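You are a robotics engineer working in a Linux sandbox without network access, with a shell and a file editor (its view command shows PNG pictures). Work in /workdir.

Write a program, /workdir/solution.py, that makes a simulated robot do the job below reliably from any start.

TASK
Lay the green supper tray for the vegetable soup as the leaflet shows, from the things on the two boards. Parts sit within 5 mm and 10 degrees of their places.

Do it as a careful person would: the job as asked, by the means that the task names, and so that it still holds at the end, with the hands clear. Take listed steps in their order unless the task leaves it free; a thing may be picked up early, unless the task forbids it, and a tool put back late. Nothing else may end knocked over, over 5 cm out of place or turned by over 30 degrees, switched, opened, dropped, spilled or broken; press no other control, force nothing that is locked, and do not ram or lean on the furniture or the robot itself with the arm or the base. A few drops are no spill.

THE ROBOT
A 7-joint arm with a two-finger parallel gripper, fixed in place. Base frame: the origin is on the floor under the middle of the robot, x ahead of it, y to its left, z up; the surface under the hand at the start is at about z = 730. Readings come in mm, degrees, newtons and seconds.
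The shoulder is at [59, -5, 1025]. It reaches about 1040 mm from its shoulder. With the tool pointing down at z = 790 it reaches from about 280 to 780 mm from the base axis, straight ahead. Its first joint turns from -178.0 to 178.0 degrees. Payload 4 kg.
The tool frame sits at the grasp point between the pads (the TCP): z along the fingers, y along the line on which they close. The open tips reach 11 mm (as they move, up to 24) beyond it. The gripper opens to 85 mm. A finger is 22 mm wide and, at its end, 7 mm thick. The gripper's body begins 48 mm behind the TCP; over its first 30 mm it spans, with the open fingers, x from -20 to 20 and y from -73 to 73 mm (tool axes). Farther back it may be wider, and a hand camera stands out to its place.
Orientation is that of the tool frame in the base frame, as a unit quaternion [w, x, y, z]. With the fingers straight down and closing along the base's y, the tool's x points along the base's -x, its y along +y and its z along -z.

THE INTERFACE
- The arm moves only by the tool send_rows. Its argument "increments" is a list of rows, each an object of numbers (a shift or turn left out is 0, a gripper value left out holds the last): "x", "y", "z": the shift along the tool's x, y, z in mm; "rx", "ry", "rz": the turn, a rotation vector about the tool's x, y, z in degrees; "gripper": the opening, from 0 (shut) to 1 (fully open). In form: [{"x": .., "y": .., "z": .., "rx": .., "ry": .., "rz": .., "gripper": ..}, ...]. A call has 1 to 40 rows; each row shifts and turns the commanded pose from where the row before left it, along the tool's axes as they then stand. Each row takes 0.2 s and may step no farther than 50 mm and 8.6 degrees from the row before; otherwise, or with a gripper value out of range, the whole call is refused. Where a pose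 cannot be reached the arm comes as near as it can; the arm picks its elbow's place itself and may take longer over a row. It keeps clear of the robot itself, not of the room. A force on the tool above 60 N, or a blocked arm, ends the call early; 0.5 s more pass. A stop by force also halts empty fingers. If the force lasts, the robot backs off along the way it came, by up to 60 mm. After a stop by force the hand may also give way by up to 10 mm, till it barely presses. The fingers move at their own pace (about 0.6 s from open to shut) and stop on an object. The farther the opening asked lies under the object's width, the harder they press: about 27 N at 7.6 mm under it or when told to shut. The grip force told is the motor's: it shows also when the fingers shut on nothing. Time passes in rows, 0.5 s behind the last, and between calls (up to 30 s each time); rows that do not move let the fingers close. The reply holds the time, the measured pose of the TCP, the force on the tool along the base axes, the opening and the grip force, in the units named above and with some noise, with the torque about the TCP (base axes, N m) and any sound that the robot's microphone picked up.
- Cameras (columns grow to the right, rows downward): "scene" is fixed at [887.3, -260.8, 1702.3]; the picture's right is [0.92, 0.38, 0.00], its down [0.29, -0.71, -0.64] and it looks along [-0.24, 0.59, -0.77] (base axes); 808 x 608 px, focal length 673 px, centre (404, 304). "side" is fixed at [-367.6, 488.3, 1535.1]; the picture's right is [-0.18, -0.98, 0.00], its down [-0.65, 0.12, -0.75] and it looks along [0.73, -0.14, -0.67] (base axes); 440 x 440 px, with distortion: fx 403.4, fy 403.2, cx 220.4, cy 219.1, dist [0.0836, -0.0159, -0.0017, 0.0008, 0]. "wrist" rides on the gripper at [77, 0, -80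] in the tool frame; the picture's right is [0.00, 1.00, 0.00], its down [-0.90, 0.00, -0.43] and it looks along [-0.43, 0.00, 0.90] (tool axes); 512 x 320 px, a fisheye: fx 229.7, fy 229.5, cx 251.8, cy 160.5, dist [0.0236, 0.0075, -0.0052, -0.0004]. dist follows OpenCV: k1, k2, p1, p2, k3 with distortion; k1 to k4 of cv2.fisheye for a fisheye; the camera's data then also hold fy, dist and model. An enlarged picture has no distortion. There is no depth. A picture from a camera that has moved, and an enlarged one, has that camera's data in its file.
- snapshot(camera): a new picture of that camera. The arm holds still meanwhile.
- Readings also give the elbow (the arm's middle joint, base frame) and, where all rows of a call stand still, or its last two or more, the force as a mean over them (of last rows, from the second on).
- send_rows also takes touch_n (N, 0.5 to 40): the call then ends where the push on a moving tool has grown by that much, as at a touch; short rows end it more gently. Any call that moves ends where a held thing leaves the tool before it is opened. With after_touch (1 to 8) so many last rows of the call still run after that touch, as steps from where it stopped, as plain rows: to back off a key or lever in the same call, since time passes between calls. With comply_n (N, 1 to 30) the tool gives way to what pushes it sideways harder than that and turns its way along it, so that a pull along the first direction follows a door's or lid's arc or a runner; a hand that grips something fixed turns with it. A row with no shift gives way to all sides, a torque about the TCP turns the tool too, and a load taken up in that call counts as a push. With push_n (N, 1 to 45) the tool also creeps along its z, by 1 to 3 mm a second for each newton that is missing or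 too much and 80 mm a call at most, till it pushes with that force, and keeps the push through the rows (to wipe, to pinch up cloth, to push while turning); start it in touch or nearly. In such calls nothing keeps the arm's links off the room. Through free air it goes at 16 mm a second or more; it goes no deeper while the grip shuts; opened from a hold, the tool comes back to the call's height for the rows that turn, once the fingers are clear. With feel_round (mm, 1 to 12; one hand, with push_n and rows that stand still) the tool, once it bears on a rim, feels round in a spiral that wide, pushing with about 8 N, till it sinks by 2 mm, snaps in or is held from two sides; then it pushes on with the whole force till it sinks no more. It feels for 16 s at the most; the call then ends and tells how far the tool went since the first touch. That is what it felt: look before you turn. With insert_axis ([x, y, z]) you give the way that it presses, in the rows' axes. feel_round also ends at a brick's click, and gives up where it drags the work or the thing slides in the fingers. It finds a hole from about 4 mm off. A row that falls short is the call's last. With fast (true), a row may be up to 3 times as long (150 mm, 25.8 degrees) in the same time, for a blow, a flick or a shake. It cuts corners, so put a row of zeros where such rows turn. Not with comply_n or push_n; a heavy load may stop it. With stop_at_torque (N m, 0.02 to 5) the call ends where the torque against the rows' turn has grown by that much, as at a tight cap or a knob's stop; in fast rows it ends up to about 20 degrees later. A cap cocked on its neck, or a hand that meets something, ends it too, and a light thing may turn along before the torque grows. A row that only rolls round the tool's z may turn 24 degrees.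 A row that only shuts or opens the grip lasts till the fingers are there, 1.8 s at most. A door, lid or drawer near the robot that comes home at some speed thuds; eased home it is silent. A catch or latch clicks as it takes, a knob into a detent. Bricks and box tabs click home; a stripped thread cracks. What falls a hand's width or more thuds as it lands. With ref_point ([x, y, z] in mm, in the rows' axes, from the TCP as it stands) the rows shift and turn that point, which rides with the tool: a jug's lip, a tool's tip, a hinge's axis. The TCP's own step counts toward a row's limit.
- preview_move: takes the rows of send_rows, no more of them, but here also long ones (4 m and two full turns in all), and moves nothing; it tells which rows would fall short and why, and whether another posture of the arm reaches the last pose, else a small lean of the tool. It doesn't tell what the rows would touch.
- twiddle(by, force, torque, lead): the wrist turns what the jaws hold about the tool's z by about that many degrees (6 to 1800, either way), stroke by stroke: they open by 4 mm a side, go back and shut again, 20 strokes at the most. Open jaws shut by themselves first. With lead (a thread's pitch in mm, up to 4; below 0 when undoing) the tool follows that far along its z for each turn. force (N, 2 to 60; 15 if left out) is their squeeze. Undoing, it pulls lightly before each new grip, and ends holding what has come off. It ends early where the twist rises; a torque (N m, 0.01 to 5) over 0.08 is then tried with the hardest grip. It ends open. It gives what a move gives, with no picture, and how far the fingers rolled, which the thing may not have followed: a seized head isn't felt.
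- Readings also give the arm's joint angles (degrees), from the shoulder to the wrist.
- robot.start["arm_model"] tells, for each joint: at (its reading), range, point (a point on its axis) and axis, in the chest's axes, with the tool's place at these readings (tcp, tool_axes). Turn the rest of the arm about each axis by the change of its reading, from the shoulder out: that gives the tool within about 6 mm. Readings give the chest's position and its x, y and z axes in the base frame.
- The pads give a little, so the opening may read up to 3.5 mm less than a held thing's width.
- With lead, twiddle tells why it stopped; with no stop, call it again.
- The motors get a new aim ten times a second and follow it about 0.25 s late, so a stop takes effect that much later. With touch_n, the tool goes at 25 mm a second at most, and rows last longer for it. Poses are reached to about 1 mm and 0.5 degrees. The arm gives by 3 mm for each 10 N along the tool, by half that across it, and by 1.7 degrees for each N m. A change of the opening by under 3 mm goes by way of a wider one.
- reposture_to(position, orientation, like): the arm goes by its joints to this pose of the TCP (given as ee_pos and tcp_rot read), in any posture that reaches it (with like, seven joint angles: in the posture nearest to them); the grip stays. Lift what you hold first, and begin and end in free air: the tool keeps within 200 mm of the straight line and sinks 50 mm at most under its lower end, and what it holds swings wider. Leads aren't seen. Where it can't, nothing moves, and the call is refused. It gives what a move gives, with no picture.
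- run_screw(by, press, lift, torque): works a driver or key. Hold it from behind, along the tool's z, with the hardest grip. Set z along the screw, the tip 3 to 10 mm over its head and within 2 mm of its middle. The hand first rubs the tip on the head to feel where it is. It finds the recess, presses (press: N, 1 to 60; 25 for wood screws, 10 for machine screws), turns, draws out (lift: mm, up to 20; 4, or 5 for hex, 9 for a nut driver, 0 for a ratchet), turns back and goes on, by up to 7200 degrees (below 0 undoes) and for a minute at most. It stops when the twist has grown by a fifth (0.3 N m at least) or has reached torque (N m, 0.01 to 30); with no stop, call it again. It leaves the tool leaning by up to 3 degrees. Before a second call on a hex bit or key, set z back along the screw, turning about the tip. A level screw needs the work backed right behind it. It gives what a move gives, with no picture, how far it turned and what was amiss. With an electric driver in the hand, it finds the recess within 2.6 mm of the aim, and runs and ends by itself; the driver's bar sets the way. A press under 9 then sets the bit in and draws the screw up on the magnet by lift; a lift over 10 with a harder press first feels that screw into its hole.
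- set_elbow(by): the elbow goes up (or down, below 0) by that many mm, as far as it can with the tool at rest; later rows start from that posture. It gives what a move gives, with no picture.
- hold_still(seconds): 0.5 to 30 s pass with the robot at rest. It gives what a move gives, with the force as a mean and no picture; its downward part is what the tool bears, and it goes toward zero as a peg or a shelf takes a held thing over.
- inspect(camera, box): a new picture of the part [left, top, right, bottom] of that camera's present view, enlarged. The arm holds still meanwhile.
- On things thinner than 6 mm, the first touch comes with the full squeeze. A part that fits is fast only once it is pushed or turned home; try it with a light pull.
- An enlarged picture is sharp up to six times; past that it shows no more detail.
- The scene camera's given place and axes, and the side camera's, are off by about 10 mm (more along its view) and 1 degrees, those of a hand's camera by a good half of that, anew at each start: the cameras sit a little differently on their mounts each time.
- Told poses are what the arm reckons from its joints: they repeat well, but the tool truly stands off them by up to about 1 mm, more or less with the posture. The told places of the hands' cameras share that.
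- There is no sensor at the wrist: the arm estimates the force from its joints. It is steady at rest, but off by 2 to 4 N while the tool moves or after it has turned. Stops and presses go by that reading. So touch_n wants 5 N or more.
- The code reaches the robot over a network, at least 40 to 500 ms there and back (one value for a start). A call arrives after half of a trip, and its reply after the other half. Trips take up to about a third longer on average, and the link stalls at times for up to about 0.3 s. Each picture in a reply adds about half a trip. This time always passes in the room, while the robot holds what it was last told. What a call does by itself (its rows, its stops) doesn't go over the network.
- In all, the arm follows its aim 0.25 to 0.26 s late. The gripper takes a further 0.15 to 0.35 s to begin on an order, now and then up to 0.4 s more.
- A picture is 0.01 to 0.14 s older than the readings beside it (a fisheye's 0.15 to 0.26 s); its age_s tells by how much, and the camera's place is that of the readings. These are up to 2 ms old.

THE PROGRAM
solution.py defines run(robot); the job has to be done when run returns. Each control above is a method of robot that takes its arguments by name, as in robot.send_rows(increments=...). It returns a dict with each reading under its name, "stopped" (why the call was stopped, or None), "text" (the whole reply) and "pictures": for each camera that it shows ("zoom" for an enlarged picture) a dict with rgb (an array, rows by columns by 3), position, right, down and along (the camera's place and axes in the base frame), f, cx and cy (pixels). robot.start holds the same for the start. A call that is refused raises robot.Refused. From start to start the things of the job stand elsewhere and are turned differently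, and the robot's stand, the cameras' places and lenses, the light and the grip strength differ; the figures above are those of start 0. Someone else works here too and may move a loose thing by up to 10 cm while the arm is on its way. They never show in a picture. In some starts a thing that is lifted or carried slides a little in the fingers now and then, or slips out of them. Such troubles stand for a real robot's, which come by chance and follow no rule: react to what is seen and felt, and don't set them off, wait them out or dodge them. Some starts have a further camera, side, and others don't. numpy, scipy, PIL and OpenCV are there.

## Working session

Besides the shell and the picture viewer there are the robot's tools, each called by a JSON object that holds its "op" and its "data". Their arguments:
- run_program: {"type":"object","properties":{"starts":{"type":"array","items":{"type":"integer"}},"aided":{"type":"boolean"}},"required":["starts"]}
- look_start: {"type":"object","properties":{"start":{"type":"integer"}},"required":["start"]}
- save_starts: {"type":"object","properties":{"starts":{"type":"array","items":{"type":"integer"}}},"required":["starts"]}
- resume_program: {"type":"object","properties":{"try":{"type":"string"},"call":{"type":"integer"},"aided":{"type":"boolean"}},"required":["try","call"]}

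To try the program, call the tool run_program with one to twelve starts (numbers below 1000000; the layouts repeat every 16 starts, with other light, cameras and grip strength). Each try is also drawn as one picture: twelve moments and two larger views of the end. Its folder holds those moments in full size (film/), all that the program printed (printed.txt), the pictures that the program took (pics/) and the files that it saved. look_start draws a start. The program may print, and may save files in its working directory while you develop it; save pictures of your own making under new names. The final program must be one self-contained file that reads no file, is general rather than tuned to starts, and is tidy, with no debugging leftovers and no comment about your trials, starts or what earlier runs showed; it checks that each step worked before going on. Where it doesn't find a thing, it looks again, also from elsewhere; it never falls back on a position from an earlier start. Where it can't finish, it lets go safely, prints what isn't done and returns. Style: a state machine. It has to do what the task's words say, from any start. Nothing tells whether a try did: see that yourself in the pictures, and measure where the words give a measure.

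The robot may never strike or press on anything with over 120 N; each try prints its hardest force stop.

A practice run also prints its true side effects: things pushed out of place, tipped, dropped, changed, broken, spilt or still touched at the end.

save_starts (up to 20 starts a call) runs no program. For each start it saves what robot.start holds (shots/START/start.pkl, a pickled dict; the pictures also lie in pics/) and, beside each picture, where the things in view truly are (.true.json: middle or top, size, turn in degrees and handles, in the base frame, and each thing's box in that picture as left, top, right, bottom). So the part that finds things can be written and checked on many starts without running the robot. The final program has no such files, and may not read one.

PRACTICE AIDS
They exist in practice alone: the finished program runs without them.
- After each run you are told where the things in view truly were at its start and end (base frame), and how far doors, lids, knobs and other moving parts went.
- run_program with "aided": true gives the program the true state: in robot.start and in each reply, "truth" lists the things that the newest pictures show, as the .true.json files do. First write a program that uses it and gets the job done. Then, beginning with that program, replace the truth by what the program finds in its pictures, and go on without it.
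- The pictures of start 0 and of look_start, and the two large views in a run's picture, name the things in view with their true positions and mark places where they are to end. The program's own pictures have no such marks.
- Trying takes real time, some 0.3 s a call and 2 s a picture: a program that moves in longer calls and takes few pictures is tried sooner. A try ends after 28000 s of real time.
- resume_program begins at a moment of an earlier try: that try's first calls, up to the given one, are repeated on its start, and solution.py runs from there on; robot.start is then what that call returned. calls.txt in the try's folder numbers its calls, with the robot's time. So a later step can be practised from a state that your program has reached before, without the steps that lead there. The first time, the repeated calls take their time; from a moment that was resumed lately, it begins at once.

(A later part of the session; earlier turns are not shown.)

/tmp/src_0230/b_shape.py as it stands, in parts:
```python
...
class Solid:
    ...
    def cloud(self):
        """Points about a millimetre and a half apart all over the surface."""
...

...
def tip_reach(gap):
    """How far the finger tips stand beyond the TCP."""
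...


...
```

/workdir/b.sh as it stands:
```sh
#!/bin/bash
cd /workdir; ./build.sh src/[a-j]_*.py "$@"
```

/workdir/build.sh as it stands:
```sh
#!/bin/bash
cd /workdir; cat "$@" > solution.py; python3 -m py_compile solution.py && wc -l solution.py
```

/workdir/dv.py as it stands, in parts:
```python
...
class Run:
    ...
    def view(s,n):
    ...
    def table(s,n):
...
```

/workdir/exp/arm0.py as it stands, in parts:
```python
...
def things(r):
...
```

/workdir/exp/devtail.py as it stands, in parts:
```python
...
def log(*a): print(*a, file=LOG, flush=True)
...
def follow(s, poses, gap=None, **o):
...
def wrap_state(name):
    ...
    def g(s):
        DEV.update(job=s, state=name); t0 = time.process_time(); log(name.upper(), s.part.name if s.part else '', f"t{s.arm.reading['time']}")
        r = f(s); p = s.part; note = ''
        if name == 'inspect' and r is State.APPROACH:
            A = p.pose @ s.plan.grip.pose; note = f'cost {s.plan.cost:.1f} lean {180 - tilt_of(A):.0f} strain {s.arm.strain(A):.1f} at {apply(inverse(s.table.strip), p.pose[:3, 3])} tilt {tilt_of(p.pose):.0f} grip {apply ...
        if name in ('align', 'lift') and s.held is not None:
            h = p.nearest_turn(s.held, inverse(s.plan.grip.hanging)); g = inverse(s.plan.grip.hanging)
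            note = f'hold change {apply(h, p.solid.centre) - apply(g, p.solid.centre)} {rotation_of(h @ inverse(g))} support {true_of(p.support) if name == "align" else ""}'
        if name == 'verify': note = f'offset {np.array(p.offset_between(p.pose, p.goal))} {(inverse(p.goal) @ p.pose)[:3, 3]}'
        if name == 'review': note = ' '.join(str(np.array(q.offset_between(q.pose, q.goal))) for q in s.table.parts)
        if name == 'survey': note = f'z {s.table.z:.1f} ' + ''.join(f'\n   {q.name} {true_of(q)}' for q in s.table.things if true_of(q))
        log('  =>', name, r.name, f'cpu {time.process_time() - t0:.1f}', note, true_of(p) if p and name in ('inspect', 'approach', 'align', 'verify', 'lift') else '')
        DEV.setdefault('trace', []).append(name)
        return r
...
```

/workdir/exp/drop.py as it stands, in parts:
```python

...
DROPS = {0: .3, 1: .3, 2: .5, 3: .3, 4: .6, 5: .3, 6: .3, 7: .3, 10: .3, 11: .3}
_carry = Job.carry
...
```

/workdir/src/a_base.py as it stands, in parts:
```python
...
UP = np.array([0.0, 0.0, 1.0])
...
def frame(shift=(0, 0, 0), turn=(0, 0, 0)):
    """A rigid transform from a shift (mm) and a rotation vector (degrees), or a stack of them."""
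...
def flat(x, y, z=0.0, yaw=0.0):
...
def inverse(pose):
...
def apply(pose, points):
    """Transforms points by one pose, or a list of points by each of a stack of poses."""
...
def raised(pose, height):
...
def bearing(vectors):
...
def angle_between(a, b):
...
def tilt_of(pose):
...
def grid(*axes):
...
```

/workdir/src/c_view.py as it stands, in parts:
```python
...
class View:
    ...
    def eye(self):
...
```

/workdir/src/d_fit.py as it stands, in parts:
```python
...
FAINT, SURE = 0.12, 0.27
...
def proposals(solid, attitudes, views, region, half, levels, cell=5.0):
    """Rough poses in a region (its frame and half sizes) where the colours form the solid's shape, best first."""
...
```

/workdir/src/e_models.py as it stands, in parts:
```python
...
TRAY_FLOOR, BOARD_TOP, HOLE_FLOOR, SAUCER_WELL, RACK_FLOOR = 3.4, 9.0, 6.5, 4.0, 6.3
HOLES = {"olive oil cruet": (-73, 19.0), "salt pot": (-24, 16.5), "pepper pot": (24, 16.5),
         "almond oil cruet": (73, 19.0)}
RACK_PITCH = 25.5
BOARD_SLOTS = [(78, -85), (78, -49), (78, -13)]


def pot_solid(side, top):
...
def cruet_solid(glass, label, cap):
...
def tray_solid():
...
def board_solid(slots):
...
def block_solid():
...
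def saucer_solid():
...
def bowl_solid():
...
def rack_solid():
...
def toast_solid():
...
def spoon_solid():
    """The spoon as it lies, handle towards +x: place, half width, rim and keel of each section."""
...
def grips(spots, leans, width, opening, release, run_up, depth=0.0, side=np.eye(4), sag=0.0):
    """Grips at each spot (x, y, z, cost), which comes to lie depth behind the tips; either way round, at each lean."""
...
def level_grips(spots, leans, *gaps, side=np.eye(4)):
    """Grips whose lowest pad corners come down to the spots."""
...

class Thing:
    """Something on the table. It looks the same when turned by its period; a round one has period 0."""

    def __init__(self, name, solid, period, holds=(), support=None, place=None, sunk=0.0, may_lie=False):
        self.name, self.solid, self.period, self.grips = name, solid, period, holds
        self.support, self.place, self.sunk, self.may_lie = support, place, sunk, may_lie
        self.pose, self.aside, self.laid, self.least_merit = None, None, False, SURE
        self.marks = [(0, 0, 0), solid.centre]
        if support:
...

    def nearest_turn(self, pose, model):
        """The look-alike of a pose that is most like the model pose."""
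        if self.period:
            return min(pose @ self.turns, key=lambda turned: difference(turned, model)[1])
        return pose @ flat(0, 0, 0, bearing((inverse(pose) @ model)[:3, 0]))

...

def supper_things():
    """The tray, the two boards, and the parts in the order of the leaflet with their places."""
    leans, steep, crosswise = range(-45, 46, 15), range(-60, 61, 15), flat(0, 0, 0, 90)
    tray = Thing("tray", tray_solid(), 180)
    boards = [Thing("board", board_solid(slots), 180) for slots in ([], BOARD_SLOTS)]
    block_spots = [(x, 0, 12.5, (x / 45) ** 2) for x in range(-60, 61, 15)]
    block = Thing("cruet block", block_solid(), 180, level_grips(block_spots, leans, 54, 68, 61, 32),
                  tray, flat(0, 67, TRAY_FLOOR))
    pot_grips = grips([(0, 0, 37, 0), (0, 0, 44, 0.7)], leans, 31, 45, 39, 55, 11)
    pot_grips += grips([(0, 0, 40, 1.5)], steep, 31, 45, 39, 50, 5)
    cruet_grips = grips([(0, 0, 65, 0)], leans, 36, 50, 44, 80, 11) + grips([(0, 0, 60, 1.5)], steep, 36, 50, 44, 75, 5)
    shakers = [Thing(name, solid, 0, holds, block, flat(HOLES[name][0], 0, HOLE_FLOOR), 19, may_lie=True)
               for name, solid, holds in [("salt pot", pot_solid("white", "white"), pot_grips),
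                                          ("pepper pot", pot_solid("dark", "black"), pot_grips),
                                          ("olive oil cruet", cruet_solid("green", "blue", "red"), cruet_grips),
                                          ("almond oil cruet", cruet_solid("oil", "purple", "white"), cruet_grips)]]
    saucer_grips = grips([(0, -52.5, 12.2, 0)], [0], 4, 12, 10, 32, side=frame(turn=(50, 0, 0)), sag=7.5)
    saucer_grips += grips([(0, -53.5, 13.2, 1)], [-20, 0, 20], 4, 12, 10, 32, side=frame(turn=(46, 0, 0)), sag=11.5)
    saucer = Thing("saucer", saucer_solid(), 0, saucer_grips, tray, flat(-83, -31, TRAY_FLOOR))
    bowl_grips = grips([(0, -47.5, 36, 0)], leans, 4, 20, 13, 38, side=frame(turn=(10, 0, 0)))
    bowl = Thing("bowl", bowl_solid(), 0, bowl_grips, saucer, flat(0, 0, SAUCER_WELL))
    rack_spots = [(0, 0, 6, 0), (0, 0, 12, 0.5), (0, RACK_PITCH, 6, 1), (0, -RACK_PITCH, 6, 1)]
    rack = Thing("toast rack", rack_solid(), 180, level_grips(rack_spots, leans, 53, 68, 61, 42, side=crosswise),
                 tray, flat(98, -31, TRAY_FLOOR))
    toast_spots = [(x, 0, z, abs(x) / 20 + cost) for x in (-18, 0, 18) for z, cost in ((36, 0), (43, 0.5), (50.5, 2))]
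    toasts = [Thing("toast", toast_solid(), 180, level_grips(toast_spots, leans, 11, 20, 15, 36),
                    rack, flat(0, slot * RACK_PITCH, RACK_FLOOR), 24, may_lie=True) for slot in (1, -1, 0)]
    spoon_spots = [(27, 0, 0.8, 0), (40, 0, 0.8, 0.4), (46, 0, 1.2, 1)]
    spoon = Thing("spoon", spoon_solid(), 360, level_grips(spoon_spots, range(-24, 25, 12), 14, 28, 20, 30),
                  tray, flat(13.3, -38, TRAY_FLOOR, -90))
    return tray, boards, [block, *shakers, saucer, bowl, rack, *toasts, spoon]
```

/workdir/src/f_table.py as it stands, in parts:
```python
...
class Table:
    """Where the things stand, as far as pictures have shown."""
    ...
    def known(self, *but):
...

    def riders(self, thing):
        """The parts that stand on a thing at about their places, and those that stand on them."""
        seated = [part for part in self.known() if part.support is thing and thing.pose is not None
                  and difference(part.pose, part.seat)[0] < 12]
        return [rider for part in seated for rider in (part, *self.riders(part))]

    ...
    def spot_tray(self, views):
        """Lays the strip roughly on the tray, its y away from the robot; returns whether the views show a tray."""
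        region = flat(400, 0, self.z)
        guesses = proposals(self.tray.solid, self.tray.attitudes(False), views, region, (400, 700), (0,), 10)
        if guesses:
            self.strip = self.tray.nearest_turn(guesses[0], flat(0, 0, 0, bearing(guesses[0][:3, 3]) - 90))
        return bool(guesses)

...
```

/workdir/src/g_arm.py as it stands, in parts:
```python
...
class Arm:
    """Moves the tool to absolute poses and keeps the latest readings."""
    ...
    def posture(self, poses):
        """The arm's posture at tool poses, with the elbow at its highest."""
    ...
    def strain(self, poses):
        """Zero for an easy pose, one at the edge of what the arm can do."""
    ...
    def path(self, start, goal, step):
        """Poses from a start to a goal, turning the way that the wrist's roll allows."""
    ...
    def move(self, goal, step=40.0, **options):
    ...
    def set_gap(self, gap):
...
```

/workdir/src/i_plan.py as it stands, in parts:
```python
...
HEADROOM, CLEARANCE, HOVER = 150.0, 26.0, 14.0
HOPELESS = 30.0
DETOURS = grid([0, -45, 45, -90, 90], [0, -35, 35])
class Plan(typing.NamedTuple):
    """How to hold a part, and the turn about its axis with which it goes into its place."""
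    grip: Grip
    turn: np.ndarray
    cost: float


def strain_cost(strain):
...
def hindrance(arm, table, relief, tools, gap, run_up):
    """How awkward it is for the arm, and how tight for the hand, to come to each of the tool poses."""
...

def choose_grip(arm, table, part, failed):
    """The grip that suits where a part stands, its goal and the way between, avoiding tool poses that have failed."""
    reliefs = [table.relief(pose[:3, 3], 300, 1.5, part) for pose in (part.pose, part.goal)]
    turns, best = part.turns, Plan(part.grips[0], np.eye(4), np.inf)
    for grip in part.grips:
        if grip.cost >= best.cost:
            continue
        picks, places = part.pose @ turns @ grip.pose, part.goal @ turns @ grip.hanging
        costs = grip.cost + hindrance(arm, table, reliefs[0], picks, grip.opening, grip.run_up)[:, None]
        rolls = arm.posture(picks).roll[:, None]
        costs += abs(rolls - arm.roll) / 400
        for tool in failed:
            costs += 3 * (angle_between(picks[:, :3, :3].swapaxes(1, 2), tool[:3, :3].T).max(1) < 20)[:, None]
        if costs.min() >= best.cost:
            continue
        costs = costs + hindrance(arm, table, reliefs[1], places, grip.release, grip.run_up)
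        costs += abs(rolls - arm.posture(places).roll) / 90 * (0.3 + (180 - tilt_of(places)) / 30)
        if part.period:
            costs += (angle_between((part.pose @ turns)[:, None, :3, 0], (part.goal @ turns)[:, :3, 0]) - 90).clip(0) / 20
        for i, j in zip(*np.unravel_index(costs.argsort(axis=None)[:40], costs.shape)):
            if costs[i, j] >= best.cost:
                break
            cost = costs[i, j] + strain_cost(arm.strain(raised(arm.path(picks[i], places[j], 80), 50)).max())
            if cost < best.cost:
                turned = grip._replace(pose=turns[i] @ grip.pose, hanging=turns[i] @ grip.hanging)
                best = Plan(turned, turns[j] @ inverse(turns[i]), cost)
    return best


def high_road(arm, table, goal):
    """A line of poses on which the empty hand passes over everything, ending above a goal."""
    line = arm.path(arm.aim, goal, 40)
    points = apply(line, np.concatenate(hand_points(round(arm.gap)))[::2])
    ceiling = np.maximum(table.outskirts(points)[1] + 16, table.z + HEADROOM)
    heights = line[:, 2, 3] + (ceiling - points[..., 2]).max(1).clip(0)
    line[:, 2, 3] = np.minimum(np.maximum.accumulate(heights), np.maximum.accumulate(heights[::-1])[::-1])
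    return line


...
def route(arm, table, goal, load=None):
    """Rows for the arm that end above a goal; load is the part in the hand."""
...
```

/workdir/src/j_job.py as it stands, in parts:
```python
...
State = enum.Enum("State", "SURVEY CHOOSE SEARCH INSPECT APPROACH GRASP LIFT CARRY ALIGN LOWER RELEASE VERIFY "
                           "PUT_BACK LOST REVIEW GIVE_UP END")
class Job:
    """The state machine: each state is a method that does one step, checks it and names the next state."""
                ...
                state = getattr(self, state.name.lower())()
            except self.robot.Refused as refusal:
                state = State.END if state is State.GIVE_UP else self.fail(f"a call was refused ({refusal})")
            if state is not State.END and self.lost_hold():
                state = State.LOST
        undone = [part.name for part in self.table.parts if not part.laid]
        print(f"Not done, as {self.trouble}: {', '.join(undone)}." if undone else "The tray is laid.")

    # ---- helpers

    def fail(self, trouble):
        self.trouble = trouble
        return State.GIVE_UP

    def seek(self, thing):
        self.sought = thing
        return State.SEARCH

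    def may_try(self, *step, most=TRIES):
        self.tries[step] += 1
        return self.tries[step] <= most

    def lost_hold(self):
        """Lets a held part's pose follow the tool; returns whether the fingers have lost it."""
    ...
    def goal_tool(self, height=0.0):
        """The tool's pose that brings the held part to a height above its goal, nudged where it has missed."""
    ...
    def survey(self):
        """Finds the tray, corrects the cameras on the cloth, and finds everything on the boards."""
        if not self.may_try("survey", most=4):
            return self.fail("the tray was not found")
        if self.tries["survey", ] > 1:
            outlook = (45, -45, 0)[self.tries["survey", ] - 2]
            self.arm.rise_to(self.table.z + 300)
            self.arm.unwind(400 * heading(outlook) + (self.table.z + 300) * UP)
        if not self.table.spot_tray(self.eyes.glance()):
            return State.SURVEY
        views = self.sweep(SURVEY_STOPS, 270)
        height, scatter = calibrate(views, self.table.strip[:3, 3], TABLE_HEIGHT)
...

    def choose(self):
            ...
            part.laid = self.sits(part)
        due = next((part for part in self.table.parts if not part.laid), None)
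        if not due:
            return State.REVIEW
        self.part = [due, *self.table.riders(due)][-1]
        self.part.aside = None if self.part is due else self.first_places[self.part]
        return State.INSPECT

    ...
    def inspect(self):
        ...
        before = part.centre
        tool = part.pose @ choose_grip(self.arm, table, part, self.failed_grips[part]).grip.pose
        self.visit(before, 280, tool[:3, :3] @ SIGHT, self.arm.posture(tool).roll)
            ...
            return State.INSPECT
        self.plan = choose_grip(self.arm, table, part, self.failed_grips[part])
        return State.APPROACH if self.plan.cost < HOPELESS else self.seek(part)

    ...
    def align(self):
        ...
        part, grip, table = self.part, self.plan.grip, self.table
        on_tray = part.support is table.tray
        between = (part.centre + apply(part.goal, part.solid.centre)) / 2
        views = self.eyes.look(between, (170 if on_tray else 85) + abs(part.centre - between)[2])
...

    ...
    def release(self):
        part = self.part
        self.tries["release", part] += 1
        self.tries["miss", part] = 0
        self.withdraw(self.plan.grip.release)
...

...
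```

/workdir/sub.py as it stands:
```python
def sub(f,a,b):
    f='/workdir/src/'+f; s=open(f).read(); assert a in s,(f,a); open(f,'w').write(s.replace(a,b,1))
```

```bash
cd /workdir && cp -r src src_bak_0400 && cat > ed.py <<'EOF'
from sub import sub
import re
# ---- models
s=open('src/e_models.py').read()
a=s.index('class Thing:'); b=s.index('    def nearest_turn')
s=s[:a]+'''def rested(solid, turn):
    """A solid turned by a rotation vector, with its middle over the origin and its lowest point on the ground."""
    pose = frame(turn=turn) @ frame(-solid.centre)
    return raised(pose, -apply(pose, solid.vertices)[:, 2].min())


def lying_grips(solid, holds):
    """Grips that are given for a solid on its side, in its own frame."""
    back = inverse(rested(solid, ON_SIDE))
    return [grip._replace(pose=back @ grip.pose, hanging=back @ grip.hanging) for grip in holds]


class Thing:
    """Something on the table. It looks the same when turned by its period; a round one has period 0."""

    def __init__(self, name, solid, period, holds=(), support=None, place=None, sunk=0.0, falls=(), slots=()):
        self.name, self.solid, self.period, self.grips = name, solid, period, holds
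        self.support, self.place, self.sunk, self.falls, self.slots = support, place, sunk, falls, slots
        self.pose, self.laid, self.least_merit = None, False, SURE
        self.marks = [(0, 0, 0), solid.centre]
        if support:
            support.marks.append(place[:3, 3])

    @property
    def centre(self):
        return apply(self.pose, self.solid.centre)

    @property
    def seat(self):
        """Its place on what it is to stand on."""
        return self.support.pose @ self.place

    @property
    def turns(self):
        """The turns about its axis that leave it looking the same."""
        return np.array([flat(0, 0, 0, yaw) for yaw in range(0, 360, self.period or 10)])

    def attitudes(self, falls=(), step=10):
        """The ways in which it stands on level ground at the origin, and those in which it lies after these falls."""
        return np.array([flat(0, 0, 0, yaw) for yaw in range(0, self.period or 1, step)]
                        + [flat(0, 0, 0, yaw) @ rested(self.solid, fall) for fall in falls
                           for yaw in range(0, 360, step)])

'''+s[b:]
a=s.index('def supper_things')
s=s[:a]+'''def shaker(name, solid, waist, block):
    """A pot or a cruet: it is held with the finger tips at about its waist, or across its middle where it lies."""
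    width, middle = 2 * solid.high[0], solid.centre[2]
    gaps = width, width + 14, width + 8, solid.high[2] / 2 + 23
    holds = grips([(0, 0, waist, 0), (0, 0, waist + 7, 0.7)][:2 if waist < 50 else 1], LEANS, *gaps, 11)
    holds += grips([(0, 0, 40 if waist < 50 else 60, 1.5)], range(-60, 61, 15), *gaps, 5)
    holds += lying_grips(solid, grips([(0, middle - 0.75 * waist, width / 2, 1)], [-30, -15, 0, 15, 30], *gaps, 7,
                                      side=CROSSWISE))
    return Thing(name, solid, 0, holds, block, flat(HOLES[name][0], 0, HOLE_FLOOR), 19, [ON_SIDE, (60, 0, 0)])


'''+s[a:]
open('src/e_models.py','w').write(s)
EOF
python3 ed.py; grep -n "may_lie\|attitudes\|\.aside\|\.goal\b\|first_places" src/*.py exp/devtail.py exp/drop.py | cut -c1-170
```

```text
src/d_fit.py:177:def proposals(solid, attitudes, views, region, half, levels, cell=5.0):
src/d_fit.py:179:    corners = apply(attitudes, solid.vertices)
src/d_fit.py:192:    for attitude in attitudes:
src/e_models.py:131:    def attitudes(self, falls=(), step=10):
src/e_models.py:172:    shakers = [Thing(name, solid, 0, holds, block, flat(HOLES[name][0], 0, HOLE_FLOOR), 19, may_lie=True)
src/e_models.py:187:                    rack, flat(0, slot * RACK_PITCH, RACK_FLOOR), 24, may_lie=True) for slot in (1, -1, 0)]
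src/f_table.py:131:        guesses = proposals(thing.solid, thing.attitudes(fallen), views, region, half, levels)
src/f_table.py:159:        guesses = proposals(self.tray.solid, self.tray.attitudes(False), views, region, (400, 700), (0,), 10)
src/i_plan.py:35:    reliefs = [table.relief(pose[:3, 3], 300, 1.5, part) for pose in (part.pose, part.goal)]
src/i_plan.py:40:        picks, places = part.pose @ turns @ grip.pose, part.goal @ turns @ grip.hanging
src/i_plan.py:51:            costs += (angle_between((part.pose @ turns)[:, None, :3, 0], (part.goal @ turns)[:, :3, 0]) - 90).clip(0) / 20
src/j_job.py:29:        self.first_places = {}
src/j_job.py:117:        return raised(self.part.goal @ self.plan.turn @ inverse(self.held) @ frame(nudge), height)
src/j_job.py:178:            self.first_places.setdefault(part, part.pose)
src/j_job.py:185:        self.part.aside = None if self.part is due else self.first_places[self.part]
src/j_job.py:273:        between = (part.centre + apply(part.goal, part.solid.centre)) / 2
src/j_job.py:277:        if part.aside is None and table.is_gone(part.support, views, slack=3 if on_tray else 0):
src/j_job.py:280:        relief = table.relief(part.goal[:3, 3], 300, 1.5, part)
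src/j_job.py:308:        part.pose = part.nearest_turn(part.pose, part.goal)
src/j_job.py:314:        if part.aside is not None:
exp/devtail.py:60:        if name == 'verify': note = f'offset {np.array(p.offset_between(p.pose, p.goal))} {(inverse(p.goal) @ p.pose)[:3, 3]}'
exp/devtail.py:61:        if name == 'review': note = ' '.join(str(np.array(q.offset_between(q.pose, q.goal))) for q in s.table.parts)
```

```bash
cd /workdir && cat > ed.py <<'EOF'
from sub import sub
s=open('src/e_models.py').read()
a=s.index('def shaker(')
s=s[:a]+'''def supper_things():
    """The tray, the two boards, and the parts in the order of the leaflet with their places."""
    leans, steep, crosswise = range(-45, 46, 15), range(-60, 61, 15), flat(0, 0, 0, 90)
    tray = Thing("tray", tray_solid(), 180)
    boards = [Thing("board", board_solid(slots), 180, slots=slots) for slots in ([], BOARD_SLOTS)]
    block_spots = [(x, 0, 12.5, (x / 45) ** 2) for x in range(-60, 61, 15)]
    block = Thing("cruet block", block_solid(), 180, level_grips(block_spots, leans, 54, 68, 61, 32),
                  tray, flat(0, 67, TRAY_FLOOR))
    pot_grips = (grips([(0, 0, 37, 0), (0, 0, 44, 0.7)], leans, 31, 45, 39, 55, 11)
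                 + grips([(0, 0, 40, 1.5)], steep, 31, 45, 39, 50, 5)
                 + lying(grips([(0, -28, 0, 2)], leans[1:-1], 31, 45, 39, 35, 7, side=crosswise)))
    cruet_grips = (grips([(0, 0, 65, 0)], leans, 36, 50, 44, 80, 11)
                   + grips([(0, 0, 60, 1.5)], steep, 36, 50, 44, 75, 5)
                   + lying(grips([(0, -48, 0, 2)], leans[1:-1], 36, 50, 44, 40, 8, side=crosswise)))
    shakers = [Thing(name, solid, 0, holds, block, flat(HOLES[name][0], 0, HOLE_FLOOR), 19, [ON_SIDE, (60, 0, 0)])
               for name, solid, holds in [("salt pot", pot_solid("white", "white"), pot_grips),
                                          ("pepper pot", pot_solid("dark", "black"), pot_grips),
                                          ("olive oil cruet", cruet_solid("green", "blue", "red"), cruet_grips),
                                          ("almond oil cruet", cruet_solid("oil", "purple", "white"), cruet_grips)]]
    saucer_grips = grips([(0, -52.5, 12.2, 0)], [0], 4, 12, 10, 32, side=frame(turn=(50, 0, 0)), sag=7.5)
    saucer_grips += grips([(0, -53.5, 13.2, 1)], [-20, 0, 20], 4, 12, 10, 32, side=frame(turn=(46, 0, 0)), sag=11.5)
    saucer = Thing("saucer", saucer_solid(), 0, saucer_grips, tray, flat(-83, -31, TRAY_FLOOR))
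    bowl_grips = grips([(0, -47.5, 36, 0)], leans, 4, 20, 13, 38, side=frame(turn=(10, 0, 0)))
    bowl = Thing("bowl", bowl_solid(), 0, bowl_grips, saucer, flat(0, 0, SAUCER_WELL))
    rack_spots = [(0, 0, 6, 0), (0, 0, 12, 0.5), (0, RACK_PITCH, 6, 1), (0, -RACK_PITCH, 6, 1)]
    rack = Thing("toast rack", rack_solid(), 180, level_grips(rack_spots, leans, 53, 68, 61, 42, side=crosswise),
                 tray, flat(98, -31, TRAY_FLOOR))
    toast_spots = [(x, 0, z, abs(x) / 20 + cost) for x in (-18, 0, 18) for z, cost in ((36, 0), (43, 0.5), (50.5, 2))]
    toast_grips = (level_grips(toast_spots, leans, 11, 20, 15, 36)
                   + lying(level_grips([(x, -28, -3.5, 2) for x in (-14, 14)], (-60, -45, -30, 30, 45, 60),
                                       56, 70, 66, 36)))
    toast_falls = [ON_END, ON_SIDE, (60, 0, 0), (30, 0, 0)]
    toasts = [Thing("toast", toast_solid(), 180, toast_grips, rack, flat(0, slot * RACK_PITCH, RACK_FLOOR), 24,
                    toast_falls) for slot in (1, -1, 0)]
    spoon_spots = [(27, 0, 0.8, 0), (40, 0, 0.8, 0.4), (46, 0, 1.2, 1)]
    spoon = Thing("spoon", spoon_solid(), 360, level_grips(spoon_spots, range(-24, 25, 12), 14, 28, 20, 30),
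                  tray, flat(13.3, -38, TRAY_FLOOR, -90))
    return tray, boards, [block, *shakers, saucer, bowl, rack, *toasts, spoon]
'''
a=s.index('def lying_grips'); b=s.index('class Thing:')
s=s[:a]+'''def lying(holds):
    """Grips that are given for a thing turned on its side, in its own frame."""
    back = inverse(frame(turn=ON_SIDE))
    return [grip._replace(pose=back @ grip.pose, hanging=back @ grip.hanging) for grip in holds]


'''+s[b:]
s=s.replace('BOARD_SLOTS = [(78, -85), (78, -49), (78, -13)]\n','BOARD_SLOTS = [(78, -85), (78, -49), (78, -13)]\nON_SIDE, ON_END = (90, 0, 0), (0, 90, 0)\n')
open('src/e_models.py','w').write(s)

sub('f_table.py','thing.attitudes(fallen), views','thing.attitudes(thing.falls if fallen else ()), views')
sub('f_table.py','self.tray.attitudes(False)','self.tray.attitudes()')
sub('f_table.py','''    def riders(self, thing):''','''    def resting_places(self, part):
        """For each way in which a part can be put down for a while, the roomiest place on each board."""
        slotted, places = ON_END in part.falls, []
        for board in self.boards:
            spots = board.slots if slotted else grid(range(-90, 91, 30), range(-60, 61, 30))
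            if board.pose is None or not len(spots):
                continue
            relief = self.relief(board.centre, 260, 3, part, board if slotted else part)
            for attitude in part.attitudes(part.falls[:1], 180 if slotted else 45):
                poses = np.array([board.pose @ flat(x, y, BOARD_TOP) @ attitude for x, y in spots])
                outline = apply(poses, part.solid.cloud[::30]) * (1, 1, 0) + (self.z + BOARD_TOP + 3) * UP
                room = relief.room(outline).min(1)
                if room.max() > 8:
                    places.append(poses[room.argmax()])
        return places

    def riders(self, thing):''')

s=open('src/i_plan.py').read()
a=s.index('def choose_grip'); b=s.index('def high_road')
s=s[:a]+'''def choose_grip(arm, table, part, start, goal, failed=(), limit=np.inf):
    """The grip that best suits a part's start, its goal and the way between, avoiding tool poses that have failed."""
    reliefs = [table.relief(pose[:3, 3], 300, 1.5, part) for pose in (start, goal)]
    turns, best = part.turns, Plan(part.grips[0], np.eye(4), limit)
    swings = angle_between((start @ turns)[:, None, :3, 0], (goal @ turns)[:, :3, 0]) if part.period else 0
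    for grip in part.grips:
        if grip.cost >= best.cost:
            continue
        picks, places = start @ turns @ grip.pose, goal @ turns @ grip.hanging
        costs = grip.cost + hindrance(arm, table, reliefs[0], picks, grip.opening, grip.run_up)[:, None]
        rolls = arm.posture(picks).roll[:, None]
        costs += abs(rolls - arm.roll) / 400
        for tool in failed:
            costs += 3 * (angle_between(picks[:, :3, :3].swapaxes(1, 2), tool[:3, :3].T).max(1) < 20)[:, None]
        if costs.min() >= best.cost:
            continue
        costs = costs + hindrance(arm, table, reliefs[1], places, grip.release, grip.run_up)
        costs += abs(rolls - arm.posture(places).roll) / 90 * (0.3 + (180 - tilt_of(places)) / 30)
        costs += np.maximum(swings - 90, 0) / 20
        for i, j in zip(*np.unravel_index(costs.argsort(axis=None)[:40], costs.shape)):
            if costs[i, j] >= best.cost:
                break
            cost = costs[i, j] + strain_cost(arm.strain(raised(arm.path(picks[i], places[j], 80), 50)).max())
            if cost < best.cost:
                turned = grip._replace(pose=turns[i] @ grip.pose, hanging=turns[i] @ grip.hanging)
                best = Plan(turned, turns[j] @ inverse(turns[i]), cost)
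    return best


def make_plan(arm, table, part, failed, due):
    """Plans for a part's seat, or for a place to rest it: if it is not due, or if a second grip makes it easier."""
    best = choose_grip(arm, table, part, part.pose, part.seat, failed, np.inf if due else 0)
    if due and best.cost < AWKWARD:
        return best
    limit = best.cost - REGRIP if due else np.inf
    for rest in table.resting_places(part):
        onward = choose_grip(arm, table, part, rest, part.seat, limit=limit).cost
        plan = choose_grip(arm, table, part, part.pose, rest, failed, limit - onward)
        if plan.cost < limit - onward:
            best, limit = plan._replace(aside=rest), plan.cost + onward
    return best


'''+s[b:]
s=s.replace('HOPELESS = 30.0','AWKWARD, REGRIP, HOPELESS = 14.0, 5.0, 30.0')
s=s.replace('''    """How to hold a part, and the turn about its axis with which it goes into its place."""
    grip: Grip
    turn: np.ndarray
    cost: float
''','''    """How to hold a part, the turn about its axis with which it is set down, and where, if not in its seat."""
    grip: Grip
    turn: np.ndarray
    cost: float
    aside: np.ndarray = None
''')
open('src/i_plan.py','w').write(s)
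EOF
python3 ed.py && cat > t2.py <<'EOF'
from dv import *
r=Run('016_start41')
tb=r.table(87); p=tb.things[5]; r.view(84); arm=r.arm
t=time.time(); pl=make_plan(arm,tb,p,[],True); print(time.time()-t,pl.cost,pl.aside is not None and (apply(inverse(tb.strip),pl.aside[:3,3]),tilt_of(pl.aside),bearing(pl.aside[:3,2])))
print(180-tilt_of(p.pose@pl.grip.pose), choose_grip(arm,tb,p,pl.aside,p.seat).cost)
EOF
python3 t2.py
```

```text
11.556790590286255 3.1470897240613103 (array([-358.3,   50.5,   24.3]), np.float64(89.9973556279948), np.float64(-176.06757974361406))
14.155004705323648 4.564227352595663
```

```bash
cd /workdir && cat > ed.py <<'EOF'
from sub import sub
sub('i_plan.py','''    best = choose_grip(arm, table, part, part.pose, part.seat, failed, np.inf if due else 0)
    if due and best.cost < AWKWARD:
        return best
    limit = best.cost - REGRIP if due else np.inf
    for rest in table.resting_places(part):
''','''    best = choose_grip(arm, table, part, part.pose, part.seat, failed)
    best = best if due else best._replace(cost=np.inf)
    limit = best.cost - REGRIP
    for rest in table.resting_places(part) if best.cost > AWKWARD else []:
''')
J='j_job.py'
sub(J,'''        self.first_places = {}
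        self.part = self.sought''','''        self.part = self.due = self.sought''')
sub(J,'''    # ---- helpers
''','''    # ---- helpers

    @property
    def goal(self):
        return self.part.seat if self.plan.aside is None else self.plan.aside
''')
sub(J,'self.part.goal @ self.plan.turn','self.goal @ self.plan.turn')
sub(J,'''            self.first_places.setdefault(part, part.pose)
''','')
sub(J,'''        due = next((part for part in self.table.parts if not part.laid), None)
        if not due:
            return State.REVIEW
        self.part = [due, *self.table.riders(due)][-1]
        self.part.aside = None if self.part is due else self.first_places[self.part]
''','''        self.due = next((part for part in self.table.parts if not part.laid), None)
        if not self.due:
            return State.REVIEW
        self.part = [self.due, *self.table.riders(self.due)][-1]
''')
sub(J,'choose_grip(self.arm, table, part, self.failed_grips[part]).grip.pose','make_plan(self.arm, table, part, self.failed_grips[part], part is self.due).grip.pose')
sub(J,'self.plan = choose_grip(self.arm, table, part, self.failed_grips[part])','self.plan = make_plan(self.arm, table, part, self.failed_grips[part], part is self.due)')
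sub(J,'''        on_tray = part.support is table.tray
        between = (part.centre + apply(part.goal, part.solid.centre)) / 2''','''        on_tray = part.support is table.tray
        between = (part.centre + apply(self.goal, part.solid.centre)) / 2''')
sub(J,'if part.aside is None and table.is_gone','if self.plan.aside is None and table.is_gone')
sub(J,'table.relief(part.goal[:3, 3]','table.relief(self.goal[:3, 3]')
sub(J,'part.nearest_turn(part.pose, part.goal)','part.nearest_turn(part.pose, self.goal)')
sub(J,'if part.aside is not None:','if self.plan.aside is not None:')
sub(J,'was not found")\n        areas','was not found within reach")\n        areas')
sub(J,'''        self.tries["release", part] += 1
''','''        self.tries["release", part] += self.plan.aside is None
''')
s=open('exp/devtail.py').read()
s=s.replace('p.goal','s.goal').replace('q.goal','q.seat')
s=s.replace("""grip {apply(s.plan.grip.pose, (0, 0, tip_reach(s.plan.grip.width)))}'""","""grip {apply(s.plan.grip.pose, (0, 0, tip_reach(s.plan.grip.width)))}' + ('' if s.plan.aside is None else f' ASIDE {apply(inverse(s.table.strip), s.plan.aside[:3, 3])} {tilt_of(s.plan.aside):.0f}')""")
open('exp/devtail.py','w').write(s)
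EOF
python3 ed.py
cat > exp/toastdrop.py <<'EOF'

# ======== only rack and toasts, with forced drops
_init = Table.__init__
_stock = Table.take_stock
def stock(s, views):
    r = _stock(s, views); s.parts = [s.parts[k] for k in ONLY]; return r
Table.take_stock = stock
ONLY = [7, 8, 9, 10]
DROPS.clear(); DROPS.update({8: .35, 9: .55, 10: .2})
_set = Arm.set_gap
def carry(s):
    k = s.table.things.index(s.part) - 3
    if k not in DROPS: return _carry(s)
    share = DROPS.pop(k); poses = route(s.arm, s.table, s.goal_tool(s.part.sunk + HOVER), s.part)
    s.arm.follow(poses[:max(int(share * len(poses)), 1)]); s.arm.move(s.arm.aim @ frame(turn=(14 if k % 2 else -14, 0, 0))); s.lost_hold()
    log('DROP', s.part.name, apply(inverse(s.table.strip), s.part.pose[:3, 3]))
    s.arm.set_gap(50); s.arm.move(s.arm.aim @ frame((0, 0, -70))); s.arm.set_gap(0)
    return State.LOST
Job.carry = carry
EOF
./b.sh exp/devtail.py exp/drop.py exp/toastdrop.py
cat > t3.py <<'EOF'
from dv import *
r=Run('016_start41')
n=[i for i,x in enumerate(r.R) if x['state']=='inspect' and x['part']==11][0]
tb=r.table(n); p=tb.things[11]; r.view(n); arm=r.arm
for x,y,z,yaw in [(230,-20,9,0),(230,-20,9,60),(230,-20,9,120),(300,40,9,170),(180,-60,0,90),(20,-30,3.4,90)]:
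    p.pose=tb.strip@flat(x,y,z,yaw)@rested(p.solid,ON_SIDE)
    t=time.time(); pl=make_plan(arm,tb,p,[],True); print(round(time.time()-t),'cost',round(pl.cost,1),'pick lean',round(180-tilt_of(p.pose@pl.grip.pose)), end=' ')
    if pl.aside is not None:
        q=choose_grip(arm,tb,p,pl.aside,p.seat)
        print(apply(inverse(tb.strip),apply(pl.aside,p.solid.centre)),'place lean',round(180-tilt_of(pl.aside@pl.turn@pl.grip.pose)),'onward',round(q.cost,1),round(180-tilt_of(pl.aside@q.grip.pose)),end='')
    print()
EOF
python3 t3.py
```

```text
1863 solution.py
3 cost 5.5 pick lean 30 [434.5 -77.   55.8] place lean 60 onward 4.4 60
3 cost 55.1 pick lean 45 [434.5 -77.   55.8] place lean 45 onward 4.4 60
2 cost 8.1 pick lean 45 [434.5 -77.   55.8] place lean 45 onward 4.4 60
2 cost 53.7 pick lean 30 [434.5 -77.   55.8] place lean 60 onward 4.4 60
2 cost 28.5 pick lean 45 [434.5 -77.   55.8] place lean 45 onward 4.4 60
3 cost 72.6 pick lean 90 
```

```bash
cd /workdir && cat > t3.py <<'EOF'
from dv import *
r=Run('016_start41')
n=[i for i,x in enumerate(r.R) if x['state']=='inspect' and x['part']==11][0]
tb=r.table(n); p=tb.things[11]; r.view(n); arm=r.arm
print('robot in strip',apply(inverse(tb.strip),arm.shoulder))
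for t in tb.known(): print(t.name,apply(inverse(tb.strip),t.centre),end='; ')
for x,y,z,yaw in [(230,-20,9,60),(300,40,9,170),(180,-60,0,90)]:
    p.pose=tb.strip@flat(x,y,z,yaw)@rested(p.solid,ON_SIDE); print('\n',x,y,yaw)
    rel=tb.relief(p.pose[:3,3],300,1.5,p); rests=tb.resting_places(p)[1:]
    for g in p.grips[-24:]:
        picks=p.pose@p.turns@g.pose
        a=hindrance(arm,tb,rel,picks,g.opening,g.run_up)
        print(apply(g.pose,(0,0,tip_reach(56))).round(0),round(180-tilt_of(picks[a.argmin()])),a.min().round(1),'strain',arm.strain(picks[a.argmin()]).round(1),[hindrance(arm,tb,tb.relief(R[:3,3],300,1.5,p),R@p.turns@g.hanging,g.release,g.run_up).round(1) for R in rests])
EOF
python3 t3.py
```

```text
robot in strip [ -91.5 -492.6  294.7]
tray [-1.5  1.2  7.3]; board [-347.2   -0.5    4.1]; board [348.2  -0.5  12.2]; cruet block [ 6.4 68.2 15.8]; salt pot [-17.3  70.8  40.2]; pepper pot [246.8 128.2  13.2]; olive oil cruet [-65.9  75.8  67.4]; almond oil cruet [79.6 59.9 67.3]; saucer [-87.2 -20.6  12.4]; bowl [-87.8 -20.   34.6]; toast rack [ 91.7 -40.1  18.1]; toast [434.6 -76.4  37.3]; toast [430.7 -40.8  37.5]; toast [427.1  -5.4  37.2]; spoon [-398.2  -73.2   22.4]; 
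 230 -20 60
[-14.   6.  28.] 60 129.0 strain 3.6 [array([280.2,   0. ]), array([137.8,  56.1])]
[-14.   6.  28.] 60 43.3 strain 1.7 [array([ 58.9, 151.8]), array([  0. , 300.5])]
[14.  6. 28.] 120 143.8 strain 3.1 [array([299.4,   0. ]), array([152.6,  59.8])]
[14.  6. 28.] 60 41.6 strain 1.7 [array([ 55.3, 137. ]), array([  0. , 281.2])]
[-14.   4.  28.] 45 73.2 strain 2.5 [array([275.9,   0. ]), array([90.8, 97.3])]
[-14.   4.  28.] 45 25.2 strain 1.7 [array([98.6, 89.8]), array([  0. , 294.1])]
[14.  4. 28.] 45 98.1 strain 3.0 [array([293.,   0.]), array([90.5, 99.5])]
[14.  4. 28.] 45 25.1 strain 1.7 [array([96.4, 91.2]), array([  0. , 276.9])]
[-14.   2.  28.] 30 40.2 strain 1.0 [array([262.7,   1.4]), array([ 53.5, 138.8])]
[-14.   2.  28.] 30 24.7 strain 1.5 [array([137.6,  52.6]), array([  1.1, 278.2])]
[14.  2. 28.] 30 43.5 strain 1.7 [array([277.1,   1.1]), array([ 52.4, 138.5])]
[14.  2. 28.] 30 22.8 strain 1.5 [array([137.8,  53.8]), array([  1.4, 263.8])]
[-14.   2.  28.] 30 24.7 strain 1.5 [array([137.6,  52.6]), array([  0.2, 278.2])]
[-14.   2.  28.] 30 40.2 strain 1.6 [array([262.7,   0.2]), array([ 53.5, 138.8])]
[14.  2. 28.] 30 22.8 strain 1.5 [array([137.8,  53.8]), array([  0.2, 263.8])]
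[14.  2. 28.] 30 43.5 strain 1.7 [array([277.1,   0.2]), array([ 52.4, 138.5])]
[-14.   4.  28.] 45 25.9 strain 1.7 [array([98.6, 89.8]), array([  0. , 294.1])]
[-14.   4.  28.] 45 73.2 strain 2.5 [array([275.9,   0. ]), array([90.8, 97.3])]
[14.  4. 28.] 45 25.1 strain 1.7 [array([96.4, 91.2]), array([  0. , 276.9])]
[14.  4. 28.] 45 98.1 strain 3.0 [array([293.,   0.]), array([90.5, 99.5])]
[-14.   6.  28.] 60 43.3 strain 1.7 [array([ 58.9, 151.8]), array([  0. , 300.5])]
[-14.   6.  28.] 60 129.0 strain 3.6 [array([280.2,   0. ]), array([137.8,  56.1])]
[14.  6. 28.] 60 29.3 strain 1.7 [array([ 55.3, 137. ]), array([  0. , 281.2])]
[14.  6. 28.] 120 143.8 strain 3.1 [array([299.4,   0. ]), array([152.6,  59.8])]

 300 40 170
[-14.   6.  28.] 60 168.3 strain 0.0 [array([280.2,   0. ]), array([137.8,  56.1])]
[-14.   6.  28.] 120 60.7 strain 1.5 [array([ 58.9, 151.8]), array([  0. , 300.5])]
[14.  6. 28.] 60 254.9 strain 0.0 [array([299.4,   0. ]), array([152.6,  59.8])]
[14.  6. 28.] 120 60.9 strain 1.5 [array([ 55.3, 137. ]), array([  0. , 281.2])]
[-14.   4.  28.] 45 0.7 strain 0.0 [array([275.9,   0. ]), array([90.8, 97.3])]
[-14.   4.  28.] 45 75.3 strain 2.6 [array([98.6, 89.8]), array([  0. , 294.1])]
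[14.  4. 28.] 45 36.7 strain 0.0 [array([293.,   0.]), array([90.5, 99.5])]
[14.  4. 28.] 45 59.1 strain 2.3 [array([96.4, 91.2]), array([  0. , 276.9])]
[-14.   2.  28.] 30 0.0 strain 0.0 [array([262.7,   1.4]), array([ 53.5, 138.8])]
[-14.   2.  28.] 30 38.3 strain 1.7 [array([137.6,  52.6]), array([  1.1, 278.2])]
[14.  2. 28.] 30 0.0 strain 0.0 [array([277.1,   1.1]), array([ 52.4, 138.5])]
[14.  2. 28.] 30 27.2 strain 1.4 [array([137.8,  53.8]), array([  1.4, 263.8])]
[-14.   2.  28.] 30 38.3 strain 1.7 [array([137.6,  52.6]), array([  0.2, 278.2])]
[-14.   2.  28.] 30 0.0 strain 0.0 [array([262.7,   0.2]), array([ 53.5, 138.8])]
[14.  2. 28.] 30 26.1 strain 1.4 [array([137.8,  53.8]), array([  0.2, 263.8])]
[14.  2. 28.] 30 0.0 strain 0.0 [array([277.1,   0.2]), array([ 52.4, 138.5])]
[-14.   4.  28.] 45 75.3 strain 2.6 [array([98.6, 89.8]), array([  0. , 294.1])]
[-14.   4.  28.] 45 0.0 strain 0.1 [array([275.9,   0. ]), array([90.8, 97.3])]
[14.  4. 28.] 45 59.1 strain 2.3 [array([96.4, 91.2]), array([  0. , 276.9])]
[14.  4. 28.] 45 0.1 strain 0.1 [array([293.,   0.]), array([90.5, 99.5])]
[-14.   6.  28.] 120 60.7 strain 1.5 [array([ 58.9, 151.8]), array([  0. , 300.5])]
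[-14.   6.  28.] 60 60.0 strain 0.5 [array([280.2,   0. ]), array([137.8,  56.1])]
[14.  6. 28.] 120 60.9 strain 1.5 [array([ 55.3, 137. ]), array([  0. , 281.2])]
[14.  6. 28.] 60 78.9 strain 0.5 [array([299.4,   0. ]), array([152.6,  59.8])]

 180 -60 90
[-14.   6.  28.] 60 84.4 strain 2.7 [array([280.2,   0. ]), array([137.8,  56.1])]
[-14.   6.  28.] 60 60.6 strain 1.1 [array([ 58.9, 151.8]), array([  0. , 300.5])]
[14.  6. 28.] 120 83.6 strain 2.1 [array([299.4,   0. ]), array([152.6,  59.8])]
[14.  6. 28.] 60 55.3 strain 0.9 [array([ 55.3, 137. ]), array([  0. , 281.2])]
[-14.   4.  28.] 45 36.0 strain 1.0 [array([275.9,   0. ]), array([90.8, 97.3])]
[-14.   4.  28.] 45 22.7 strain 1.0 [array([98.6, 89.8]), array([  0. , 294.1])]
[14.  4. 28.] 45 56.3 strain 1.9 [array([293.,   0.]), array([90.5, 99.5])]
[14.  4. 28.] 45 19.1 strain 0.7 [array([96.4, 91.2]), array([  0. , 276.9])]
[-14.   2.  28.] 30 11.2 strain 0.0 [array([262.7,   1.4]), array([ 53.5, 138.8])]
[-14.   2.  28.] 30 15.7 strain 0.8 [array([137.6,  52.6]), array([  1.1, 278.2])]
[14.  2. 28.] 30 11.8 strain 0.0 [array([277.1,   1.1]), array([ 52.4, 138.5])]
[14.  2. 28.] 30 14.2 strain 0.9 [array([137.8,  53.8]), array([  1.4, 263.8])]
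[-14.   2.  28.] 30 16.4 strain 0.9 [array([137.6,  52.6]), array([  0.2, 278.2])]
[-14.   2.  28.] 30 18.8 strain 1.1 [array([262.7,   0.2]), array([ 53.5, 138.8])]
[14.  2. 28.] 30 14.2 strain 0.9 [array([137.8,  53.8]), array([  0.2, 263.8])]
[14.  2. 28.] 30 18.6 strain 1.1 [array([277.1,   0.2]), array([ 52.4, 138.5])]
[-14.   4.  28.] 45 38.6 strain 1.7 [array([98.6, 89.8]), array([  0. , 294.1])]
[-14.   4.  28.] 45 36.0 strain 1.1 [array([275.9,   0. ]), array([90.8, 97.3])]
[14.  4. 28.] 45 38.1 strain 1.6 [array([96.4, 91.2]), array([  0. , 276.9])]
[14.  4. 28.] 45 56.3 strain 1.9 [array([293.,   0.]), array([90.5, 99.5])]
[-14.   6.  28.] 60 43.3 strain 1.3 [array([ 58.9, 151.8]), array([  0. , 300.5])]
[-14.   6.  28.] 60 84.4 strain 2.7 [array([280.2,   0. ]), array([137.8,  56.1])]
[14.  6. 28.] 60 42.1 strain 1.4 [array([ 55.3, 137. ]), array([  0. , 281.2])]
[14.  6. 28.] 120 83.6 strain 2.1 [array([299.4,   0. ]), array([152.6,  59.8])]
```

```bash
cd /workdir && cat > ed.py <<'EOF'
from sub import sub
s=open('src/f_table.py').read()
a=s.index('    def resting_places'); b=s.index('    def riders')
s=s[:a]+'''    def resting_places(self, part, rest):
        """For each heading of a part that rests in one way, a roomy place within easy reach on each board."""
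        places = []
        for board in set(self.boards).intersection(self.known()):
            relief = self.relief(board.centre, 260, 3, part)
            spots = board.pose @ frame(grid(range(-90, 91, 30), range(-60, 61, 30), [BOARD_TOP]))
            for attitude in part.attitudes([rest], 45):
                outline = apply(spots @ attitude, part.solid.cloud[::30]) * (1, 1, 0) + (self.z + BOARD_TOP + 3) * UP
                room = relief.room(outline).min(1)
                choice = np.argmax(room.clip(0, 70) - abs(np.hypot(*spots[:, :2, 3].T) - 550) / 10)
                if room[choice] > 8:
                    places.append(spots[choice] @ attitude)
        return places

'''+s[b:]
s=s.replace('thing.attitudes(thing.falls if fallen else ()), views','thing.attitudes(thing.rests + thing.tilts if fallen else [UPRIGHT]), views')
s=s.replace('self.tray.attitudes()','self.tray.attitudes([UPRIGHT])')
s=s.replace('''        guesses = proposals(thing.solid, thing.attitudes(thing.rests + thing.tilts if fallen else [UPRIGHT]), views, region, half, levels)
''','''        attitudes = thing.attitudes(thing.rests + thing.tilts if fallen else [UPRIGHT])
        guesses = proposals(thing.solid, attitudes, views, region, half, levels)
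''')
s=s.replace('''        for board in set(self.boards).intersection(self.known()):''','''        for board in self.known(self.tray, *self.parts):''')
s=s.replace('''        region = flat(400, 0, self.z)
        guesses = proposals(self.tray.solid, self.tray.attitudes([UPRIGHT]), views, region, (400, 700), (0,), 10)''','''        attitudes = self.tray.attitudes([UPRIGHT])
        guesses = proposals(self.tray.solid, attitudes, views, flat(400, 0, self.z), (400, 700), (0,), 10)''')
open('src/f_table.py','w').write(s)

s=open('src/e_models.py').read()
s=s.replace('ON_SIDE, ON_END = (90, 0, 0), (0, 90, 0)','UPRIGHT, ON_SIDE, ON_END = (0, 0, 0), (90, 0, 0), (0, 90, 0)')
s=s.replace('sunk=0.0, falls=(), slots=()):','sunk=0.0, falls=(), tilts=()):')
s=s.replace('''        self.support, self.place, self.sunk, self.falls, self.slots = support, place, sunk, falls, slots
''','''        self.support, self.place, self.sunk = support, place, sunk
        self.rests, self.tilts = [UPRIGHT, *falls], [(tilt, 0, 0) for tilt in tilts]
''')
a=s.index('    def attitudes'); b=s.index('    def nearest_turn')
s=s[:a]+'''    def attitudes(self, rests, step=10):
        """Its poses on level ground at the origin, turned over by each of these rotation vectors, at all headings."""
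        return np.array([flat(0, 0, 0, yaw) @ rested(self.solid, rest) for rest in rests
                         for yaw in range(0, (self.period or 1) if rest == UPRIGHT else 360, step)])

'''+s[b:]
s=s.replace(', 180, slots=slots)',', 180)')
s=s.replace('19, [ON_SIDE, (60, 0, 0)])','19, [ON_SIDE], [60])')
s=s.replace('''    toast_falls = [ON_END, ON_SIDE, (60, 0, 0), (30, 0, 0)]
''','').replace('toast_falls) for','[ON_END, ON_SIDE], [30, 60]) for')
s=s.replace('(-60, -45, -30, 30, 45, 60),\n                                       56, 70, 66, 36)))','steep, 56, 70, 66, 36)))')
open('src/e_models.py','w').write(s)

s=open('src/i_plan.py').read()
a=s.index('def make_plan'); b=s.index('def high_road')
s=s[:a]+'''def make_plan(arm, table, part, failed, due):
    """Plans for a part's seat, or for a place to rest it: if it is not due, or if gripping it anew is easier."""
    best = choose_grip(arm, table, part, part.pose, part.seat, failed)
    best = best if due else best._replace(cost=np.inf)
    total, stages = best.cost, [(0.0, part.seat)]
    for rest in part.rests:
        if best.cost < AWKWARD:
            break
        targets = sorted(stages, key=lambda stage: stage[0])[:3]
        for place in table.resting_places(part, rest):
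            onward = min(total, 3 * HOPELESS)
            for cost, goal in targets:
                onward = REGRIP + cost + choose_grip(arm, table, part, place, goal, limit=onward - cost - REGRIP).cost
            stages.append((onward, place))
            plan = choose_grip(arm, table, part, part.pose, place, failed, total - onward)
            if plan.cost < total - onward:
                best, total = plan._replace(aside=place), plan.cost + onward
    return best


'''+s[b:]
open('src/i_plan.py','w').write(s)
EOF
python3 ed.py
cat > t3.py <<'EOF'
from dv import *
r=Run('016_start41')
n=[i for i,x in enumerate(r.R) if x['state']=='inspect' and x['part']==11][0]
tb=r.table(n); p=tb.things[11]; r.view(n); arm=r.arm
for x,y,z,yaw in [(230,-20,9,0),(230,-20,9,60),(230,-20,9,120),(300,40,9,170),(180,-60,0,90),(20,-30,3.4,90)]:
    p.pose=tb.strip@flat(x,y,z,yaw)@rested(p.solid,ON_SIDE); print(x,y,yaw)
    for k in range(4):
        t=time.time(); pl=make_plan(arm,tb,p,[],True); print('   ',round(time.time()-t),'s cost',round(pl.cost,1),'pick lean',round(180-tilt_of(p.pose@pl.grip.pose)), end=' ')
        if pl.aside is None: print('seat'); break
        print(apply(inverse(tb.strip),apply(pl.aside,p.solid.centre)),'place lean',round(180-tilt_of(pl.aside@pl.turn@pl.grip.pose))); p.pose=pl.aside
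EOF
python3 t3.py
```

```text
230 -20 0
    24 s cost 6.2 pick lean 30 [264.9 -69.5  55.7] place lean 60
    0 s cost 4.4 pick lean 60 seat
230 -20 60
    25 s cost 12.2 pick lean 15 [264.9 -69.5  55.7] place lean 75
    0 s cost 4.4 pick lean 60 seat
230 -20 120
    22 s cost 6.6 pick lean 30 [264.9 -69.5  55.7] place lean 60
    0 s cost 4.4 pick lean 60 seat
300 40 170
    22 s cost 6.6 pick lean 30 [264.9 -69.5  55.7] place lean 60
    0 s cost 3.6 pick lean 60 seat
180 -60 90
    41 s cost 26.9 pick lean 15 [264.9 -69.5  55.7] place lean 75
    0 s cost 4.4 pick lean 60 seat
20 -30 90
    52 s cost 72.6 pick lean 90 seat
```

```bash
cd /workdir && ./b.sh exp/devtail.py exp/drop.py exp/toastdrop.py
```

```text
1867 solution.py
```

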